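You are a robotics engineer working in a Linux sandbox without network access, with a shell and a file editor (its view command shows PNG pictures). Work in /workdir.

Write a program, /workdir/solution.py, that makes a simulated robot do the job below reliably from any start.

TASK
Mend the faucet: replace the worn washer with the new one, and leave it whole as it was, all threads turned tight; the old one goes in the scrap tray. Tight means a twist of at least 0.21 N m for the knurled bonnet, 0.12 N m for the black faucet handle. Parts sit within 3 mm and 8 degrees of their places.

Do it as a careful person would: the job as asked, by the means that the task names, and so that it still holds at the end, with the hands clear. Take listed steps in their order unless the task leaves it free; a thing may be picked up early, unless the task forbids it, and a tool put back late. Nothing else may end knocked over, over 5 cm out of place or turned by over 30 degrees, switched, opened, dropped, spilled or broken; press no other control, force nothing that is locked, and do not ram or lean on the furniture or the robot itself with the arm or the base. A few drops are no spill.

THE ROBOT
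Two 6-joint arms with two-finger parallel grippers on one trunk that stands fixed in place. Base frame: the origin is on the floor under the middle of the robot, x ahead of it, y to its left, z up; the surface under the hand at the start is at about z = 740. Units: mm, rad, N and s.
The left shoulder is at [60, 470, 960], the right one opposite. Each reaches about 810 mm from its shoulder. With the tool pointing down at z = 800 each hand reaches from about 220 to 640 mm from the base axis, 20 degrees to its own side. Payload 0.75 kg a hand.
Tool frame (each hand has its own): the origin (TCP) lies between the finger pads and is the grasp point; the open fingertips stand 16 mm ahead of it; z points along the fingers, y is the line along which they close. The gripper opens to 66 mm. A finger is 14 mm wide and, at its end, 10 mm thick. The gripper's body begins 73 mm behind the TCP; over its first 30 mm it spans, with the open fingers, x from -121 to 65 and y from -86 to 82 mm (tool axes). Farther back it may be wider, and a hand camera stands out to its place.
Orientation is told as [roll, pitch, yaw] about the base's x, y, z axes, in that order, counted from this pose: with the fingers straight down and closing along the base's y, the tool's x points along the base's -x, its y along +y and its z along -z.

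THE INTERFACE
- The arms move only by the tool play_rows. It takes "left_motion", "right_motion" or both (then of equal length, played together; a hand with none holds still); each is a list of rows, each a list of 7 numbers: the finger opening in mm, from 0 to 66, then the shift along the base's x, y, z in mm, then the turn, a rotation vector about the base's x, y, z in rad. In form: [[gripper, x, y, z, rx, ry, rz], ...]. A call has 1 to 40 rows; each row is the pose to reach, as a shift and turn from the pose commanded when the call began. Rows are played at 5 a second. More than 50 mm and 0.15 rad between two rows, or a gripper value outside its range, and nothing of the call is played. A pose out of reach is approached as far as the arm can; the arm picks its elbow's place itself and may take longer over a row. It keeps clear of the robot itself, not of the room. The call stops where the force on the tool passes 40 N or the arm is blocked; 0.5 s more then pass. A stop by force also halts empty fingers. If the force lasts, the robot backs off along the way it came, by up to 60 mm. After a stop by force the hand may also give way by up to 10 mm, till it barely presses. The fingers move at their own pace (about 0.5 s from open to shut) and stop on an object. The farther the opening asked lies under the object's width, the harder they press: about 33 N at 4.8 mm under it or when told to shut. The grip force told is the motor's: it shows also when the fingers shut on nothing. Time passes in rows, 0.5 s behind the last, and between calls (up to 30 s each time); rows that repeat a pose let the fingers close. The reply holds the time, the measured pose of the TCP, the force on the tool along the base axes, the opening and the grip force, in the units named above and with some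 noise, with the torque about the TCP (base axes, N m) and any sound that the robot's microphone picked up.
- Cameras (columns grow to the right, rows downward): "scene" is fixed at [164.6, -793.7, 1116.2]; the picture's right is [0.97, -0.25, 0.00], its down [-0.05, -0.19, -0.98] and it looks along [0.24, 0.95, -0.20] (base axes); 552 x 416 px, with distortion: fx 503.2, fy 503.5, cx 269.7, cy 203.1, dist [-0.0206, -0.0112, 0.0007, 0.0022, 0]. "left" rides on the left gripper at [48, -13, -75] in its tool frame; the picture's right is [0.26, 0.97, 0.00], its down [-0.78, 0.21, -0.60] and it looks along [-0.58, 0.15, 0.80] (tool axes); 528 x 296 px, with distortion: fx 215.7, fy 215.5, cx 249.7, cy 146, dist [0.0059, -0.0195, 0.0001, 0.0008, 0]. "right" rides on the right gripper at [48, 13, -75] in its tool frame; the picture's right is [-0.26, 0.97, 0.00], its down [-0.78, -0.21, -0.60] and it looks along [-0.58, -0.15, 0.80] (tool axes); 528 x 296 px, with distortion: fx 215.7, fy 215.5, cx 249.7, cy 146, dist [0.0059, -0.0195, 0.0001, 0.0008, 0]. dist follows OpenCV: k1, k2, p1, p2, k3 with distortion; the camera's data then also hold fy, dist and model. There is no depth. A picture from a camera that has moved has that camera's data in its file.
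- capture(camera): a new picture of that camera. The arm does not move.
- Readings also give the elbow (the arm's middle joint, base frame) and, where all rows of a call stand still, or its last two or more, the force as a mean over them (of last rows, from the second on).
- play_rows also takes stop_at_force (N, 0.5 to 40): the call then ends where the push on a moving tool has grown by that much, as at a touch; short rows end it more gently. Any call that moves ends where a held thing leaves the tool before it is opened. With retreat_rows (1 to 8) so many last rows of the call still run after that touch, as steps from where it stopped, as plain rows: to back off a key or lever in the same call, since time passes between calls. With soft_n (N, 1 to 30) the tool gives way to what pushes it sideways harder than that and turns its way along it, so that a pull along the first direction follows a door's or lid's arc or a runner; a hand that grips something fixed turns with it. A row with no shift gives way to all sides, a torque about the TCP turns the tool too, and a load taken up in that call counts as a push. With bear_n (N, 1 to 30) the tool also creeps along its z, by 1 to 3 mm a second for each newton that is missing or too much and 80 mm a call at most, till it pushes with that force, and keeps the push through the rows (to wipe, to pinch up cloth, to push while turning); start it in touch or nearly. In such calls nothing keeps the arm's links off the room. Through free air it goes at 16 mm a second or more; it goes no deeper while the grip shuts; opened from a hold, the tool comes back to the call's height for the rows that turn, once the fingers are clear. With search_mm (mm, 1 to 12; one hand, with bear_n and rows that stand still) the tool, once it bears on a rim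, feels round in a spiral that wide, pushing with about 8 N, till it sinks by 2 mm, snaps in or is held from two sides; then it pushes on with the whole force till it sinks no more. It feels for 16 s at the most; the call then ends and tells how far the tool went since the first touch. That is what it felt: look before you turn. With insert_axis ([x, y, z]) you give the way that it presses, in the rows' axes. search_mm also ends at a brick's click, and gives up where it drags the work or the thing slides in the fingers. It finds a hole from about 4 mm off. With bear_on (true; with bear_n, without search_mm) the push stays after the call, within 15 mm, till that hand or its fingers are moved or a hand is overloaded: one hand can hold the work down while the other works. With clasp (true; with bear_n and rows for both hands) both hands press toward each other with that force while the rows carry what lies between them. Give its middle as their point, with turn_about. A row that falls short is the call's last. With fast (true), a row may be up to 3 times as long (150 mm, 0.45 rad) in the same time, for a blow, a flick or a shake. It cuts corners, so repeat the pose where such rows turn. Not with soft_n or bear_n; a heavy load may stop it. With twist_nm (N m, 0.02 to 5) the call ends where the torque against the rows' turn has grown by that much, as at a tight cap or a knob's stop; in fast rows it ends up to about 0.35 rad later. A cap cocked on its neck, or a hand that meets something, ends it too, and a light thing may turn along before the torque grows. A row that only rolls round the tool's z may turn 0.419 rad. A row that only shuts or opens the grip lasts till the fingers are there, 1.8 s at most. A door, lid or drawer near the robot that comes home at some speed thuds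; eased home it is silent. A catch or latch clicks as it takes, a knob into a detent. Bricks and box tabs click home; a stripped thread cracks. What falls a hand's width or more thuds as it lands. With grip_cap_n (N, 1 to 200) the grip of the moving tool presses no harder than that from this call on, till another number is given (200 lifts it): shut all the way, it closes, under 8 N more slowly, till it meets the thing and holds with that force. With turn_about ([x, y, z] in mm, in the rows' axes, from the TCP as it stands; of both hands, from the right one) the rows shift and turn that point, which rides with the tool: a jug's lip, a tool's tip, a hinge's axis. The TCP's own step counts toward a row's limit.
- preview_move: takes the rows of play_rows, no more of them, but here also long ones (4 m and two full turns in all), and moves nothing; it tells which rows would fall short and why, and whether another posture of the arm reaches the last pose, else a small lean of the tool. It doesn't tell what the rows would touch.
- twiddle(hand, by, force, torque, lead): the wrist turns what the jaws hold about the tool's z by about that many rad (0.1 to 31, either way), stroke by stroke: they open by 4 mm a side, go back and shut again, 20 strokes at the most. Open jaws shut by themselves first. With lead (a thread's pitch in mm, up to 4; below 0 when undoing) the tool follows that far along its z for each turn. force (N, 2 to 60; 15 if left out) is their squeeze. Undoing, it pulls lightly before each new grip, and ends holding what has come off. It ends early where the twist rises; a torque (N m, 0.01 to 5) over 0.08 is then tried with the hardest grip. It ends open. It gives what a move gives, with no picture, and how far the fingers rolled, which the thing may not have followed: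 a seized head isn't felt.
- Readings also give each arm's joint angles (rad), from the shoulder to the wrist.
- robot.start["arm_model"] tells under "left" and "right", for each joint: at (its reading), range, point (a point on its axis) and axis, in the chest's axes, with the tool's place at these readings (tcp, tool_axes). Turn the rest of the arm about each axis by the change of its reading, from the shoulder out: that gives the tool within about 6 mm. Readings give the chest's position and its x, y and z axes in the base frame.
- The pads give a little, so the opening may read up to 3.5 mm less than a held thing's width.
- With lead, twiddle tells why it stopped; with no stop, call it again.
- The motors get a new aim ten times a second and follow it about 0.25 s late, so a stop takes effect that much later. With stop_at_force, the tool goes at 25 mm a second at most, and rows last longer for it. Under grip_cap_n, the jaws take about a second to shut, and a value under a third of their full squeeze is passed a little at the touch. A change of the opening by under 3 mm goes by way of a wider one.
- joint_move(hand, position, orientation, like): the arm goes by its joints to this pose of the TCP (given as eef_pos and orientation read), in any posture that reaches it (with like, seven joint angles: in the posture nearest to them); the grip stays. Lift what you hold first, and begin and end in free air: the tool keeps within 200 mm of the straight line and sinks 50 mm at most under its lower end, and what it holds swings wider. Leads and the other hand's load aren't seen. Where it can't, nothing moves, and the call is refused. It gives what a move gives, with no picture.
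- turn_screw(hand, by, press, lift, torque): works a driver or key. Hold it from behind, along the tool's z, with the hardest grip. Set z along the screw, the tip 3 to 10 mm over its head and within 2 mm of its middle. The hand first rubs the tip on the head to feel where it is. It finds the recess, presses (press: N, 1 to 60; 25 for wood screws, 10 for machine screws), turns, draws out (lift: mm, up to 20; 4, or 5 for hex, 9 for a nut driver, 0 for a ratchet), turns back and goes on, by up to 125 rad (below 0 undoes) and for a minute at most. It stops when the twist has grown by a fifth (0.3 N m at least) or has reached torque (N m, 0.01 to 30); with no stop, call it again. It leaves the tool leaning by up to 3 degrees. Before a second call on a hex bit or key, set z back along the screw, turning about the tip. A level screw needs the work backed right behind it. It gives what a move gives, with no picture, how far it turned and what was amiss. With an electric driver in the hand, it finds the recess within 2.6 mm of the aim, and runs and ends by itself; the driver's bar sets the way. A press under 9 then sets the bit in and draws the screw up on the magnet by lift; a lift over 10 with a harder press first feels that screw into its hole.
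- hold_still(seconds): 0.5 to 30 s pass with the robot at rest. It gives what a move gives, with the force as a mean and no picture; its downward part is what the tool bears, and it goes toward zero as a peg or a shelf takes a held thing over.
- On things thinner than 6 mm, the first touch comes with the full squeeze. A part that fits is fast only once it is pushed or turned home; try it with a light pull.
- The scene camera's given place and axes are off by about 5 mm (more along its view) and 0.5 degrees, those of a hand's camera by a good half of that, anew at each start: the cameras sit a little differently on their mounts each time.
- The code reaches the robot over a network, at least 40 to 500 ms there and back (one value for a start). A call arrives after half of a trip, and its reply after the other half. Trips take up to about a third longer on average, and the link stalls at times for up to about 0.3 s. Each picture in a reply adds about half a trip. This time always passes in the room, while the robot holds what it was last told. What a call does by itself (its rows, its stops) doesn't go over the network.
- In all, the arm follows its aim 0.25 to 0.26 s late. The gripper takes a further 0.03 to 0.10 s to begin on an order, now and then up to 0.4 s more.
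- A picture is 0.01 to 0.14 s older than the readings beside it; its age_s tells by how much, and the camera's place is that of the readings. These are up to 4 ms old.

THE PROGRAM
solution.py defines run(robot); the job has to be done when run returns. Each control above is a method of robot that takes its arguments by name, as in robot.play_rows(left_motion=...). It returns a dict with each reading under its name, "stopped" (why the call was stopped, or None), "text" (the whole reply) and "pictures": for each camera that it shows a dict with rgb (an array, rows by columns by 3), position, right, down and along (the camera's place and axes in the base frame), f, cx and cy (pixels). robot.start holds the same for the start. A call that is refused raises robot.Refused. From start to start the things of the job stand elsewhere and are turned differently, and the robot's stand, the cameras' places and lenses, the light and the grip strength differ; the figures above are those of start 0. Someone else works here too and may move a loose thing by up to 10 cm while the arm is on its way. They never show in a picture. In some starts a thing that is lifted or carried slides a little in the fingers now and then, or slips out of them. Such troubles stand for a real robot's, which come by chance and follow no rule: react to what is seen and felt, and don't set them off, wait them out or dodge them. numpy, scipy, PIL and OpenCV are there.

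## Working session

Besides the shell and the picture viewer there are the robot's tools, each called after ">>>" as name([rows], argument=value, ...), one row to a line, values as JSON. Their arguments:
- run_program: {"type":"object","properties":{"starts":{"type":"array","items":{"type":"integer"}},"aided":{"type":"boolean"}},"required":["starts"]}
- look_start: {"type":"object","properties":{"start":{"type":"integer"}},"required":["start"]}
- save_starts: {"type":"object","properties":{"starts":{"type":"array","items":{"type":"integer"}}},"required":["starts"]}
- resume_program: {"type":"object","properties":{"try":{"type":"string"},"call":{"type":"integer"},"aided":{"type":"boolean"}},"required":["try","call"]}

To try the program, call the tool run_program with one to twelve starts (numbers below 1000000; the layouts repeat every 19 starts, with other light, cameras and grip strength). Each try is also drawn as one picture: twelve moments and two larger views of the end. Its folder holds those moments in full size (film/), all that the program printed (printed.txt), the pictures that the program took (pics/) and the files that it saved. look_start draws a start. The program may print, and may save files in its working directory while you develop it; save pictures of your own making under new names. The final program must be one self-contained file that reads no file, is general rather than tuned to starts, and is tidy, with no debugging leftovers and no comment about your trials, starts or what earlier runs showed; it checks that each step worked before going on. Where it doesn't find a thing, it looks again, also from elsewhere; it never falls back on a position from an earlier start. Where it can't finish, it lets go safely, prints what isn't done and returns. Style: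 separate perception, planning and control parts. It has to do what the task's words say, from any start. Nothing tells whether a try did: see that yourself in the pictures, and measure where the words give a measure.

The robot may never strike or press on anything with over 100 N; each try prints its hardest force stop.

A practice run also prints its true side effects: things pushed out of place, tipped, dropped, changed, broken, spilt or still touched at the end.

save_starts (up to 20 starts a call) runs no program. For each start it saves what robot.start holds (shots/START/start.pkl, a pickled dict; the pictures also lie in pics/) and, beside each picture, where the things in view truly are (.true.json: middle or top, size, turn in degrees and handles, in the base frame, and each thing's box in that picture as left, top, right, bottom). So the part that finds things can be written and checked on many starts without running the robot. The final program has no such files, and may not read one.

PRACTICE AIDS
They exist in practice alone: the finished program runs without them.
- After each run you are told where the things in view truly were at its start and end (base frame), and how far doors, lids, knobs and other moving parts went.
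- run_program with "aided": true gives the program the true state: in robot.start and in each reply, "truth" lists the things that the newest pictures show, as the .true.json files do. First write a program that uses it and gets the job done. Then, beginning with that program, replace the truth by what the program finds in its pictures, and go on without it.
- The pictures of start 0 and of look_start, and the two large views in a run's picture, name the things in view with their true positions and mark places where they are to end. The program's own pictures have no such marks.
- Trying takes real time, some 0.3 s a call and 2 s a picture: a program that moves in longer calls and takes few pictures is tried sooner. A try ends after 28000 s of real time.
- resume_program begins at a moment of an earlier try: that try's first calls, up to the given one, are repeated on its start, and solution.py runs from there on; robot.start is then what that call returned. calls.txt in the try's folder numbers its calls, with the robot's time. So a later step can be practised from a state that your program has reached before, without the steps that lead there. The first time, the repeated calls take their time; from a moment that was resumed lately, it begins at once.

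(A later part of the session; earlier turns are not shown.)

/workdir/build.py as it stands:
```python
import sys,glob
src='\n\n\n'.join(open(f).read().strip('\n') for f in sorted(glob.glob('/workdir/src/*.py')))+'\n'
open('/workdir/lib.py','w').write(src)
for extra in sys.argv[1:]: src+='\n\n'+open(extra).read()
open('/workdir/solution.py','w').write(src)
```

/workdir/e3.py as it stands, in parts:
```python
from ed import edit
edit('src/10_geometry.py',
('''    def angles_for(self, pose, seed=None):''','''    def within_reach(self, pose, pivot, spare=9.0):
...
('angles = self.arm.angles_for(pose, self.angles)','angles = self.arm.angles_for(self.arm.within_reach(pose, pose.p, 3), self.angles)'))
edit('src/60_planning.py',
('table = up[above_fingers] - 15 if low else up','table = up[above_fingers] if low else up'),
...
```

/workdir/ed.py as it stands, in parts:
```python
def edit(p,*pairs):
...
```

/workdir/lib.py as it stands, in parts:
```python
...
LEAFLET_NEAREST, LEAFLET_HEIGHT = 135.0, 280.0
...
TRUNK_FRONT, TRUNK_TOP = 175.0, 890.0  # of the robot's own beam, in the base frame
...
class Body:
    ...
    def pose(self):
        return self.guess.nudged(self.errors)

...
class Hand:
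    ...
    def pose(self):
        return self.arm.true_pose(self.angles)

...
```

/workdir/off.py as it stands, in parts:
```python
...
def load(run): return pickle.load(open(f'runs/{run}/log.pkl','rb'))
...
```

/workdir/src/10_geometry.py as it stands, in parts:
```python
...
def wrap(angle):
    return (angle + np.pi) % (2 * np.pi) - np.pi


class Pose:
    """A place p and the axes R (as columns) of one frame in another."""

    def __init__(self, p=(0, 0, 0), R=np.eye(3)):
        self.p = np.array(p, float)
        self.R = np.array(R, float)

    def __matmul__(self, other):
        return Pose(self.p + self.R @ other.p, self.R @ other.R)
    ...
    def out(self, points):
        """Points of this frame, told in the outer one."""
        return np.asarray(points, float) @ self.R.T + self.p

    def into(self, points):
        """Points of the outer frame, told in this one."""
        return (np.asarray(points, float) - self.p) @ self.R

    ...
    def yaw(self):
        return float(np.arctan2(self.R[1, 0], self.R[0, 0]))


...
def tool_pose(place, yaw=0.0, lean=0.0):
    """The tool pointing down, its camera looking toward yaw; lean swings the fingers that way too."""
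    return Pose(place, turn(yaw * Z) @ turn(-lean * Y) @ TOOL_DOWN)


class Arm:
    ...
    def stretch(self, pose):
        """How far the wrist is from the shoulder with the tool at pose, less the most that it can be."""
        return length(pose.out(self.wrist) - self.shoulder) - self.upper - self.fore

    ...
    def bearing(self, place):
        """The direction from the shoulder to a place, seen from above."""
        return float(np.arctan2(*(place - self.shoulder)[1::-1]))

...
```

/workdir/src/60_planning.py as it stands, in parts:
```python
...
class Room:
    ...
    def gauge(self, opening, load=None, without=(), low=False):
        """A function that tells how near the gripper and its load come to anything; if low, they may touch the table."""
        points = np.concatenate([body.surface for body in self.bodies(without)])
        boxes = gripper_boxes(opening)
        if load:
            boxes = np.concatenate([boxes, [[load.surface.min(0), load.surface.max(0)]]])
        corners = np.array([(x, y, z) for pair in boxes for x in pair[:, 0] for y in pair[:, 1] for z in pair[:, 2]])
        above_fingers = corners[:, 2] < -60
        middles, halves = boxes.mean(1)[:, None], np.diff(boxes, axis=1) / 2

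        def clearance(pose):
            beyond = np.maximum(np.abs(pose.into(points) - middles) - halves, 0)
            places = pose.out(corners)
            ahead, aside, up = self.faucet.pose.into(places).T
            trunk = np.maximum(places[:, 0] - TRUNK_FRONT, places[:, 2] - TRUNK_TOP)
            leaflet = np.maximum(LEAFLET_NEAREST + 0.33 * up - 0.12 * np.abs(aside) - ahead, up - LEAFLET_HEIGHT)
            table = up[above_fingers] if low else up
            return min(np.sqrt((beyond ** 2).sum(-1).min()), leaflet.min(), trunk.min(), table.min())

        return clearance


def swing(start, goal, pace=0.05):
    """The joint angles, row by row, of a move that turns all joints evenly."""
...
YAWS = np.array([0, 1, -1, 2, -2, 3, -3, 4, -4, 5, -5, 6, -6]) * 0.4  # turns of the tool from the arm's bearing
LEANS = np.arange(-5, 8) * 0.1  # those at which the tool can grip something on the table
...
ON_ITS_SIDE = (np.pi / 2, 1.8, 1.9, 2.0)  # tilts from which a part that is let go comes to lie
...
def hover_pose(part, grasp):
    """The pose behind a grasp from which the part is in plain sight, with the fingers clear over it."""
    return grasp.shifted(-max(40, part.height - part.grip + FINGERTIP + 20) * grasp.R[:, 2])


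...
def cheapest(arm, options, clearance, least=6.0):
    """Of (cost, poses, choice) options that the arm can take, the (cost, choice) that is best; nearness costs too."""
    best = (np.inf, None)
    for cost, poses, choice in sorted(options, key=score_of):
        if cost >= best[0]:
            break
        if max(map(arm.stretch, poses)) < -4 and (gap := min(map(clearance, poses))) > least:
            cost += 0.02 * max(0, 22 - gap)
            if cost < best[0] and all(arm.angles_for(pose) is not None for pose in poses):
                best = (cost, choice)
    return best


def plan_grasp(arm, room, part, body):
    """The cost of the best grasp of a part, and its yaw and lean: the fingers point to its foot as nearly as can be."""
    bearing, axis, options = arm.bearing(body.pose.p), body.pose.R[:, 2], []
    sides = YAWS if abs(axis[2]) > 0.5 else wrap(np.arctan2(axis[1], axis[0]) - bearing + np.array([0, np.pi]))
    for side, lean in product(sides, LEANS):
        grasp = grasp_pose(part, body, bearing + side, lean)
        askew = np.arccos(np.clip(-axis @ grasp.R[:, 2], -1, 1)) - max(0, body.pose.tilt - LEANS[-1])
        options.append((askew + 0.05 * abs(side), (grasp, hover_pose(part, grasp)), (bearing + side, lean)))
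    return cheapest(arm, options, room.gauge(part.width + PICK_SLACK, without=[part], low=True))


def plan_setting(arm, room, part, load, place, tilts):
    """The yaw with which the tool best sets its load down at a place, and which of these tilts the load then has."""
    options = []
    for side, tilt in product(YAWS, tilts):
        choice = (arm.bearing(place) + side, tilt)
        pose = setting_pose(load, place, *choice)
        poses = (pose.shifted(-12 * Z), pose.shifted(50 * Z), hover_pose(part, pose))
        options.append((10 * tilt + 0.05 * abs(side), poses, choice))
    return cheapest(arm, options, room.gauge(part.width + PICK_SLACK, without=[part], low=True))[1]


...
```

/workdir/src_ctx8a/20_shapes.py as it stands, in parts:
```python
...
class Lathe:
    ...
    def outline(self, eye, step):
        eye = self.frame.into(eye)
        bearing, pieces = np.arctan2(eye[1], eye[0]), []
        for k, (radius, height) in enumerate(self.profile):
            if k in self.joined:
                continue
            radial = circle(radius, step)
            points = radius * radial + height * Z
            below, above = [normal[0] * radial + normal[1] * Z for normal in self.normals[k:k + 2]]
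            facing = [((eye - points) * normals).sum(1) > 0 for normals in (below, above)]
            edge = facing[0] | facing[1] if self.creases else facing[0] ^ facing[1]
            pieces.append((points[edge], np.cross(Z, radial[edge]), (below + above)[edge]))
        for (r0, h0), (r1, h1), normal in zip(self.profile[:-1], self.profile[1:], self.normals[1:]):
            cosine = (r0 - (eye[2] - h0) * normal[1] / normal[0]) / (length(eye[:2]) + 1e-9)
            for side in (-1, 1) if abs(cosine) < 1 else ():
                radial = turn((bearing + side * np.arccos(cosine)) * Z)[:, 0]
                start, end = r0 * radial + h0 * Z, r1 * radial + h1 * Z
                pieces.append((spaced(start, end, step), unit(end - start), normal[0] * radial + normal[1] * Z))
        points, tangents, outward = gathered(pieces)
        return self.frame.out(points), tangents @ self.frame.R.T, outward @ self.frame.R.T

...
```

```bash
cd /workdir && pkill -f t55.py; python - <<'E'
from ed import edit
edit('src/60_planning.py',
(('            beyond = np.maximum','        return clearance'),'''            places = pose.out(corners)
            ahead, aside, up = self.faucet.pose.into(places).T
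            trunk = np.maximum(places[:, 0] - TRUNK_FRONT, places[:, 2] - TRUNK_TOP)
            leaflet = np.maximum(LEAFLET_NEAREST + 0.33 * up - 0.12 * np.abs(aside) - ahead, up - LEAFLET_HEIGHT)
            gap = min(trunk.min(), leaflet.min(), (up[above_fingers] if low else up).min())
            if gap < 0:
                return gap
            beyond = np.maximum(np.abs(pose.into(points) - middles) - halves, 0)
            return min(gap, np.sqrt((beyond ** 2).sum(-1).min()))

'''),
('''    sides = YAWS if abs(axis[2]) > 0.5 else wrap(np.arctan2(axis[1], axis[0]) - bearing + np.array([0, np.pi]))
''','''    sides = YAWS if abs(axis[2]) > 0.5 else wrap(heading(axis) - bearing + np.r_[YAWS[:3], YAWS[:3] + np.pi])
'''),
('''        options.append((10 * tilt''','''        if tilt in ON_ITS_SIDE:  # it has to lie so that it can be gripped for standing it up
            lying = pose @ load.pose
            grasp = tool_pose(lying.p + 3 * Z, heading(-lying.R[:, 2]), LEANS[-1])
            poses += (grasp, hover_pose(part, grasp))
        options.append((10 * tilt'''),
('''        if max(map(arm.stretch, poses)) < -4 and (gap := min(map(clearance, poses))) > least:
            cost += 0.02 * max(0, 22 - gap)
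''','''        if all(arm.stretch(pose) < -4 and clearance(pose) > least for pose in poses):
            cost += 0.02 * max(0, 22 - min(map(clearance, poses)))
'''))
edit('src/10_geometry.py',
('''class Pose:''','''def heading(vector):
    """The direction of a vector, seen from above."""
    return float(np.arctan2(vector[1], vector[0]))


class Pose:'''),
('return float(np.arctan2(self.R[1, 0], self.R[0, 0]))','return heading(self.R[:, 0])'),
('return float(np.arctan2(*(place - self.shoulder)[1::-1]))','return heading(place - self.shoulder)'))
edit('src/20_shapes.py',('np.arctan2(eye[1], eye[0]), []','heading(eye), []'))
E
python build.py; (OMP_NUM_THREADS=1 timeout 550 python t55.py 1 0 1 2 3 4 5 6 7 8 > v/h.txt 2>&1 &) ; OMP_NUM_THREADS=1 timeout 550 python t55.py 2 9 10 11 12 13 14 15 16 17 18 > v/b.txt 2>&1; sleep 5; cat v/h.txt v/b.txt | sed 's/set//g'
```

```text
0 handle lie (333, 93) OK H[-1.2,0.7] (265, -10)[2.4,-0.8]t0.0 M[-1.6,0.0] 1s
0 handle lie (446, -123) OK M[2.6,-0.5] (275, -220)[-2.0,1.1]t0.0 M[-0.4,0.0] 1s
0 bonnet ud (342, -220) OK M[0.4,0.7] (395, -260)[0.4,-0.5]t1.9 M[0.4,0.7] (395, -260)[-2.0,-0.5]t0.3 M[0.0,0.0] 4s
0 bonnet lie (234, -92) FAIL NOGRASP 0s
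1 handle lie (268, 4) OK H[0.4,-0.3] (265, -40)[0.4,1.3]t0.0 M[1.2,0.0] 1s
1 handle lie (326, -73) OK M[-1.2,0.2] (395, 220)[0.0,0.2]t1.6 M[-0.4,0.7] (395, 220)[2.0,-0.8]t0.0 M[0.0,0.0] 3s
1 bonnet ud (271, 205) OK M[-0.8,0.7] (285, 240)[2.4,-0.5]t1.9 M[2.4,0.6] (285, 220)[-0.8,-0.3]t0.6 M[0.4,0.0] 4s
1 bonnet lie (362, -4) OK H[-0.2,0.7] (265, -40)[-1.2,-0.3]t0.6 M[1.2,0.0] 2s
2 handle lie (319, -258) OK M[0.7,0.7] (305, -140)[-2.4,-0.8]t0.0 M[0.4,0.0] 1s
2 handle lie (422, 12) FAIL NOGRASP 0s
2 bonnet ud (322, -186) OK M[0.4,0.7] (305, -310)[-2.0,-0.5]t1.9 M[-2.0,0.6] (305, -250)[-1.6,-0.3]t0.6 M[0.0,0.0] 6s
2 bonnet lie (201, -60) FAIL NOGRASP 0s
3 handle lie (466, -106) FAIL NOGRASP 0s
3 handle lie (339, -216) OK M[2.4,0.5] (395, -230)[0.4,0.5]t1.6 M[0.4,0.7] (395, -230)[1.6,-0.8]t0.0 M[0.8,0.0] 9s
3 bonnet ud (409, -179) OK M[-1.6,0.7] (345, -110)[-0.4,-0.5]t1.9 M[-0.4,0.5] (385, -100)[0.4,-0.4]t0.6 M[-0.8,0.0] 10s
3 bonnet lie (306, -151) OK M[2.8,0.7] (385, -100)[0.8,-0.3]t0.6 M[-0.8,0.0] 3s
4 handle lie (464, -28) OK H[2.8,-0.3] (325, 0)[-0.4,-0.3]t1.6 H[-0.8,0.7] (325, 0)[1.6,-0.8]t0.0 M[0.0,0.0] 4s
4 handle lie (313, -68) OK H[-0.1,0.1] (325, 0)[0.0,0.1]t1.6 M[1.0,-0.2] (445, -250)[1.6,1.2]t0.1 M[0.0,0.0] 8s
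4 bonnet ud (466, -308) OK M[0.4,0.7] (295, -190)[-2.4,-0.5]t1.9 M[0.7,-0.5] (275, -160)[0.8,0.7]t0.3 M[-0.8,0.0] 7s
4 bonnet lie (464, -274) OK M[1.8,0.0] (295, -190)[0.4,-0.0]t1.6 M[0.8,-0.5] (275, -160)[0.8,0.7]t0.3 M[-0.8,0.0] 4s
5 handle lie (282, -94) OK M[-2.5,0.7] (315, -200)[-2.0,-0.9]t0.0 M[0.8,0.0] 1s
5 handle lie (303, -328) OK M[0.9,-0.5] (315, -200)[0.8,1.1]t0.0 M[0.8,0.0] 1s
5 bonnet ud (309, -293) OK M[0.8,0.7] (315, -330)[1.6,-0.5]t1.9 M[1.2,0.7] (265, -100)[-0.8,-0.3]t0.6 M[-1.6,0.0] 7s
5 bonnet lie (364, -200) OK M[1.6,0.6] (285, -300)[-1.6,-0.4]t0.6 M[0.0,0.0] 3s
6 handle lie (470, -183) FAIL NOGRASP 0s
6 handle lie (441, -263) OK M[2.9,0.6] (455, -240)[-2.0,-0.9]t0.1 M[-0.4,0.0] 5s
6 bonnet ud (363, -242) OK M[0.4,0.7] (345, -240)[1.2,-0.5]t1.9 M[0.8,0.7] (345, -240)[0.8,-0.3]t0.6 M[0.0,0.0] 6s
6 bonnet lie (319, -242) OK M[1.1,0.7] (345, -240)[0.8,-0.3]t0.6 M[0.0,0.0] 2s
7 handle lie (352, 5) OK M[1.3,-0.3] (315, -150)[0.8,-0.3]t1.6 M[0.8,0.7] (315, -150)[-2.0,-0.9]t0.0 M[-0.8,0.0] 4s
7 handle lie (294, -127) OK M[-1.1,0.2] (315, -150)[1.2,0.2]t1.6 M[0.4,0.7] (315, -150)[-2.4,-0.9]t0.0 M[-0.8,0.0] 4s
7 bonnet ud (228, -210) FAIL NOGRASP 1s
7 bonnet lie (273, -173) FAIL NOGRASP 1s
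8 handle lie (449, 0) OK M[1.0,0.2] (365, -110)[-2.4,0.2]t1.6 M[-2.0,0.7] (365, -110)[1.2,-0.8]t0.0 M[0.0,0.0] 4s
8 handle lie (320, -163) OK M[-2.5,0.7] (365, -110)[1.2,-0.8]t0.0 M[0.0,0.0] 1s
8 bonnet ud (334, -157) FAIL M[-0.4,0.4] NOPLACE 4s
9 handle lie (318, -178) OK M[1.7,0.7] (365, -150)[-2.0,-0.8]t0.0 M[-0.8,0.0] 1s
9 handle lie (273, -75) OK M[0.9,0.7] (365, -150)[-2.0,-0.8]t0.0 M[-0.8,0.0] 1s
9 bonnet ud (298, -261) OK M[0.8,0.7] (365, -260)[-0.4,-0.5]t1.9 M[-0.4,0.7] (275, -90)[0.0,-0.5]t0.3 M[-0.8,0.0] 7s
9 bonnet lie (321, -56) OK M[-0.6,0.5] (275, -90)[-0.4,-0.5]t0.6 M[-0.8,0.0] 3s
10 handle lie (289, -132) OK M[0.6,0.7] (365, -150)[-2.4,-0.8]t0.0 M[0.8,0.0] 1s
10 handle lie (359, -64) OK M[-0.0,0.2] (365, -150)[-2.4,0.2]t1.6 M[0.4,0.7] (365, -150)[-2.4,-0.8]t0.0 M[0.8,0.0] 4s
10 bonnet ud (427, -146) OK M[1.6,0.6] (295, -260)[0.8,-0.5]t2.0 M[0.8,0.7] (275, -90)[0.0,-0.5]t0.3 M[-0.8,0.0] 8s
10 bonnet lie (298, -162) OK M[-0.5,0.2] (335, -250)[0.4,0.2]t1.6 M[0.4,0.7] (275, -90)[0.0,-0.5]t0.3 M[-0.8,0.0] 5s
11 handle lie (277, -294) OK M[-2.4,0.7] (335, -170)[-2.4,-0.8]t0.0 M[0.4,0.0] 1s
11 handle lie (404, -36) OK M[-1.0,0.7] (335, -170)[-2.4,-0.8]t0.0 M[0.4,0.0] 1s
11 bonnet ud (276, -316) OK M[1.2,0.7] (325, -310)[1.6,-0.5]t1.9 M[1.2,0.7] (275, -90)[-0.4,-0.3]t0.6 M[-1.2,0.0] 7s
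11 bonnet lie (432, -174) FAIL NOGRASP 1s
12 handle lie (417, -99) OK M[-3.0,-0.1] (335, -130)[1.2,-0.1]t1.6 M[0.8,0.7] (335, -130)[-2.0,-0.8]t0.0 M[-0.4,0.0] 3s
12 handle lie (251, -171) FAIL NOGRASP 0s
12 bonnet ud (356, -191) OK M[0.4,0.7] (395, -240)[0.4,-0.5]t1.9 M[0.4,0.7] (395, -220)[-2.0,-0.5]t0.3 M[0.8,0.0] 4s
12 bonnet lie (205, 53) OK H[-1.6,0.7] (285, 110)[0.8,-0.3]t0.6 M[0.4,0.2] 2s
13 handle lie (367, -113) OK M[0.3,0.7] (365, -150)[-1.6,-0.8]t0.0 M[0.8,0.0] 1s
13 handle lie (500, -202) OK M[0.7,0.7] (365, -150)[0.8,-0.9]t0.0 M[0.8,0.0] 1s
13 bonnet ud (394, -265) OK M[0.4,0.7] (445, -260)[0.4,-0.5]t1.9 M[0.4,0.7] (445, -220)[-2.0,-0.5]t0.3 M[-0.8,0.0] 5s
13 bonnet lie (253, -179) OK M[-1.3,-0.3] (445, -220)[0.0,0.7]t0.6 M[-0.8,0.0] 2s
14 handle lie (415, -342) FAIL NOGRASP 0s
14 handle lie (455, -228) FAIL NOGRASP 0s
14 bonnet ud (212, -247) FAIL NOGRASP 0s
14 bonnet lie (295, -202) OK M[-1.2,0.1] (285, -100)[0.0,0.1]t1.6 M[-2.7,0.7] (285, -100)[0.0,-0.5]t0.3 M[-0.8,0.0] 6s
15 handle lie (338, -258) OK M[-0.7,0.4] (375, -160)[0.4,0.4]t1.6 M[0.4,0.7] (375, -160)[1.2,-0.8]t0.0 M[0.4,0.0] 4s
15 handle lie (378, -121) OK M[-2.0,0.7] (375, -160)[1.2,-0.8]t0.0 M[0.4,0.0] 1s
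15 bonnet ud (536, -2) OK H[0.0,0.7] (345, 0)[1.6,-0.5]t1.9 M[-0.4,0.5] (365, -270)[-1.2,-0.4]t0.6 M[0.0,0.0] 5s
15 bonnet lie (315, -258) OK M[0.5,0.7] (365, -270)[0.4,-0.3]t0.6 M[0.0,0.0] 3s
16 handle lie (400, -208) OK M[-2.5,0.6] (395, -150)[-2.0,-0.9]t0.1 M[-0.4,0.0] 1s
16 handle lie (316, 43) OK M[1.1,-0.1] (395, -150)[0.0,-0.1]t1.6 M[0.4,0.7] (395, -150)[-2.0,-0.8]t0.0 M[-0.4,0.0] 3s
16 bonnet ud (342, 39) OK H[-0.4,0.7] (345, 110)[1.6,-0.5]t1.9 M[-0.4,0.7] (275, -160)[-2.0,-0.5]t0.3 M[-0.4,0.0] 6s
16 bonnet lie (305, 101) OK M[0.3,0.3] (275, -160)[1.2,0.3]t1.6 M[0.8,0.7] (275, -160)[-2.0,-0.5]t0.3 M[-0.4,0.0] 4s
17 handle lie (451, -265) OK M[2.6,0.0] (275, -130)[0.8,0.0]t1.6 M[0.8,0.7] (265, -90)[-2.4,-0.8]t0.0 M[-1.6,0.0] 4s
17 handle lie (342, -181) OK M[-0.5,-0.3] (275, -130)[0.4,1.3]t0.0 M[-1.2,0.0] 1s
17 bonnet ud (200, 28) FAIL NOGRASP 1s
17 bonnet lie (374, -210) OK M[-2.0,0.4] (285, -200)[-1.2,-0.5]t0.6 M[-0.8,0.0] 3s
18 handle lie (421, -51) OK H[-1.0,0.7] (345, 0)[2.4,-0.9]t0.0 M[0.0,0.0] 1s
18 handle lie (322, -170) OK M[0.5,0.7] (365, -100)[-1.6,-0.9]t0.0 M[0.0,0.0] 1s
18 bonnet ud (531, -247) OK M[2.0,-0.4] (345, -250)[1.2,0.7]t2.0 M[-1.9,0.7] (345, -250)[1.2,-0.5]t0.3 M[0.0,0.0] 7s
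18 bonnet lie (339, -197) OK M[0.5,0.7] (345, -250)[0.0,-0.3]t0.6 M[0.0,0.0] 2s
```

```bash
cd /workdir && ls && wc -l src/*
```

```text
ba0.py
build.py
common.py
dev.py
dev_load.py
devbase.py
dims.json
dims.py
ds.py
e1.py
e2.py
e3.py
ed.py
edge0.py
ev.py
f.sh
fit0.py
fric.py
hd.py
held.py
kin0.py
lay.py
lc.py
lg.sh
lib.py
lib_ctx2.py
lint.py
mont.py
off.py
old_parts.py
pics
plot.py
pv.py
runs
shots
solution.py
src
src_ctx2
src_ctx4a
src_ctx5a
src_ctx5b
src_ctx7a
src_ctx8a
start0
t1.py
t10.py
t11.py
t12.py
t13.py
t14.py
t15.py
t16.py
t17.py
t18.py
t19.py
t2.py
t20.py
t21.py
t22.py
t23.py
t24.py
t25.py
t26.py
t27.py
t28.py
t29.py
t3.py
t30.py
t31.py
t32.py
t33.py
t34.py
t35.py
t36.py
t37.py
t38.py
t39.py
t4.py
t40.py
t41.py
t42.py
t43.py
t44.py
t45.py
t46.py
t47.py
t48.py
t49.py
t5.py
t50.py
t51.py
t52.py
t53.py
t54.py
t55.py
t6.py
t7.py
t8.py
t9.py
v
x0.py
x1.py
x2.py
x3.py
x4.py
x5.py
x6.py
x7.py
x8.py
x9.py
  208 src/10_geometry.py
  177 src/20_shapes.py
  154 src/25_parts.py
  306 src/30_vision.py
  162 src/40_finding.py
  204 src/50_control.py
  255 src/60_planning.py
  471 src/70_skills.py
   82 src/80_job.py
 2019 total
```

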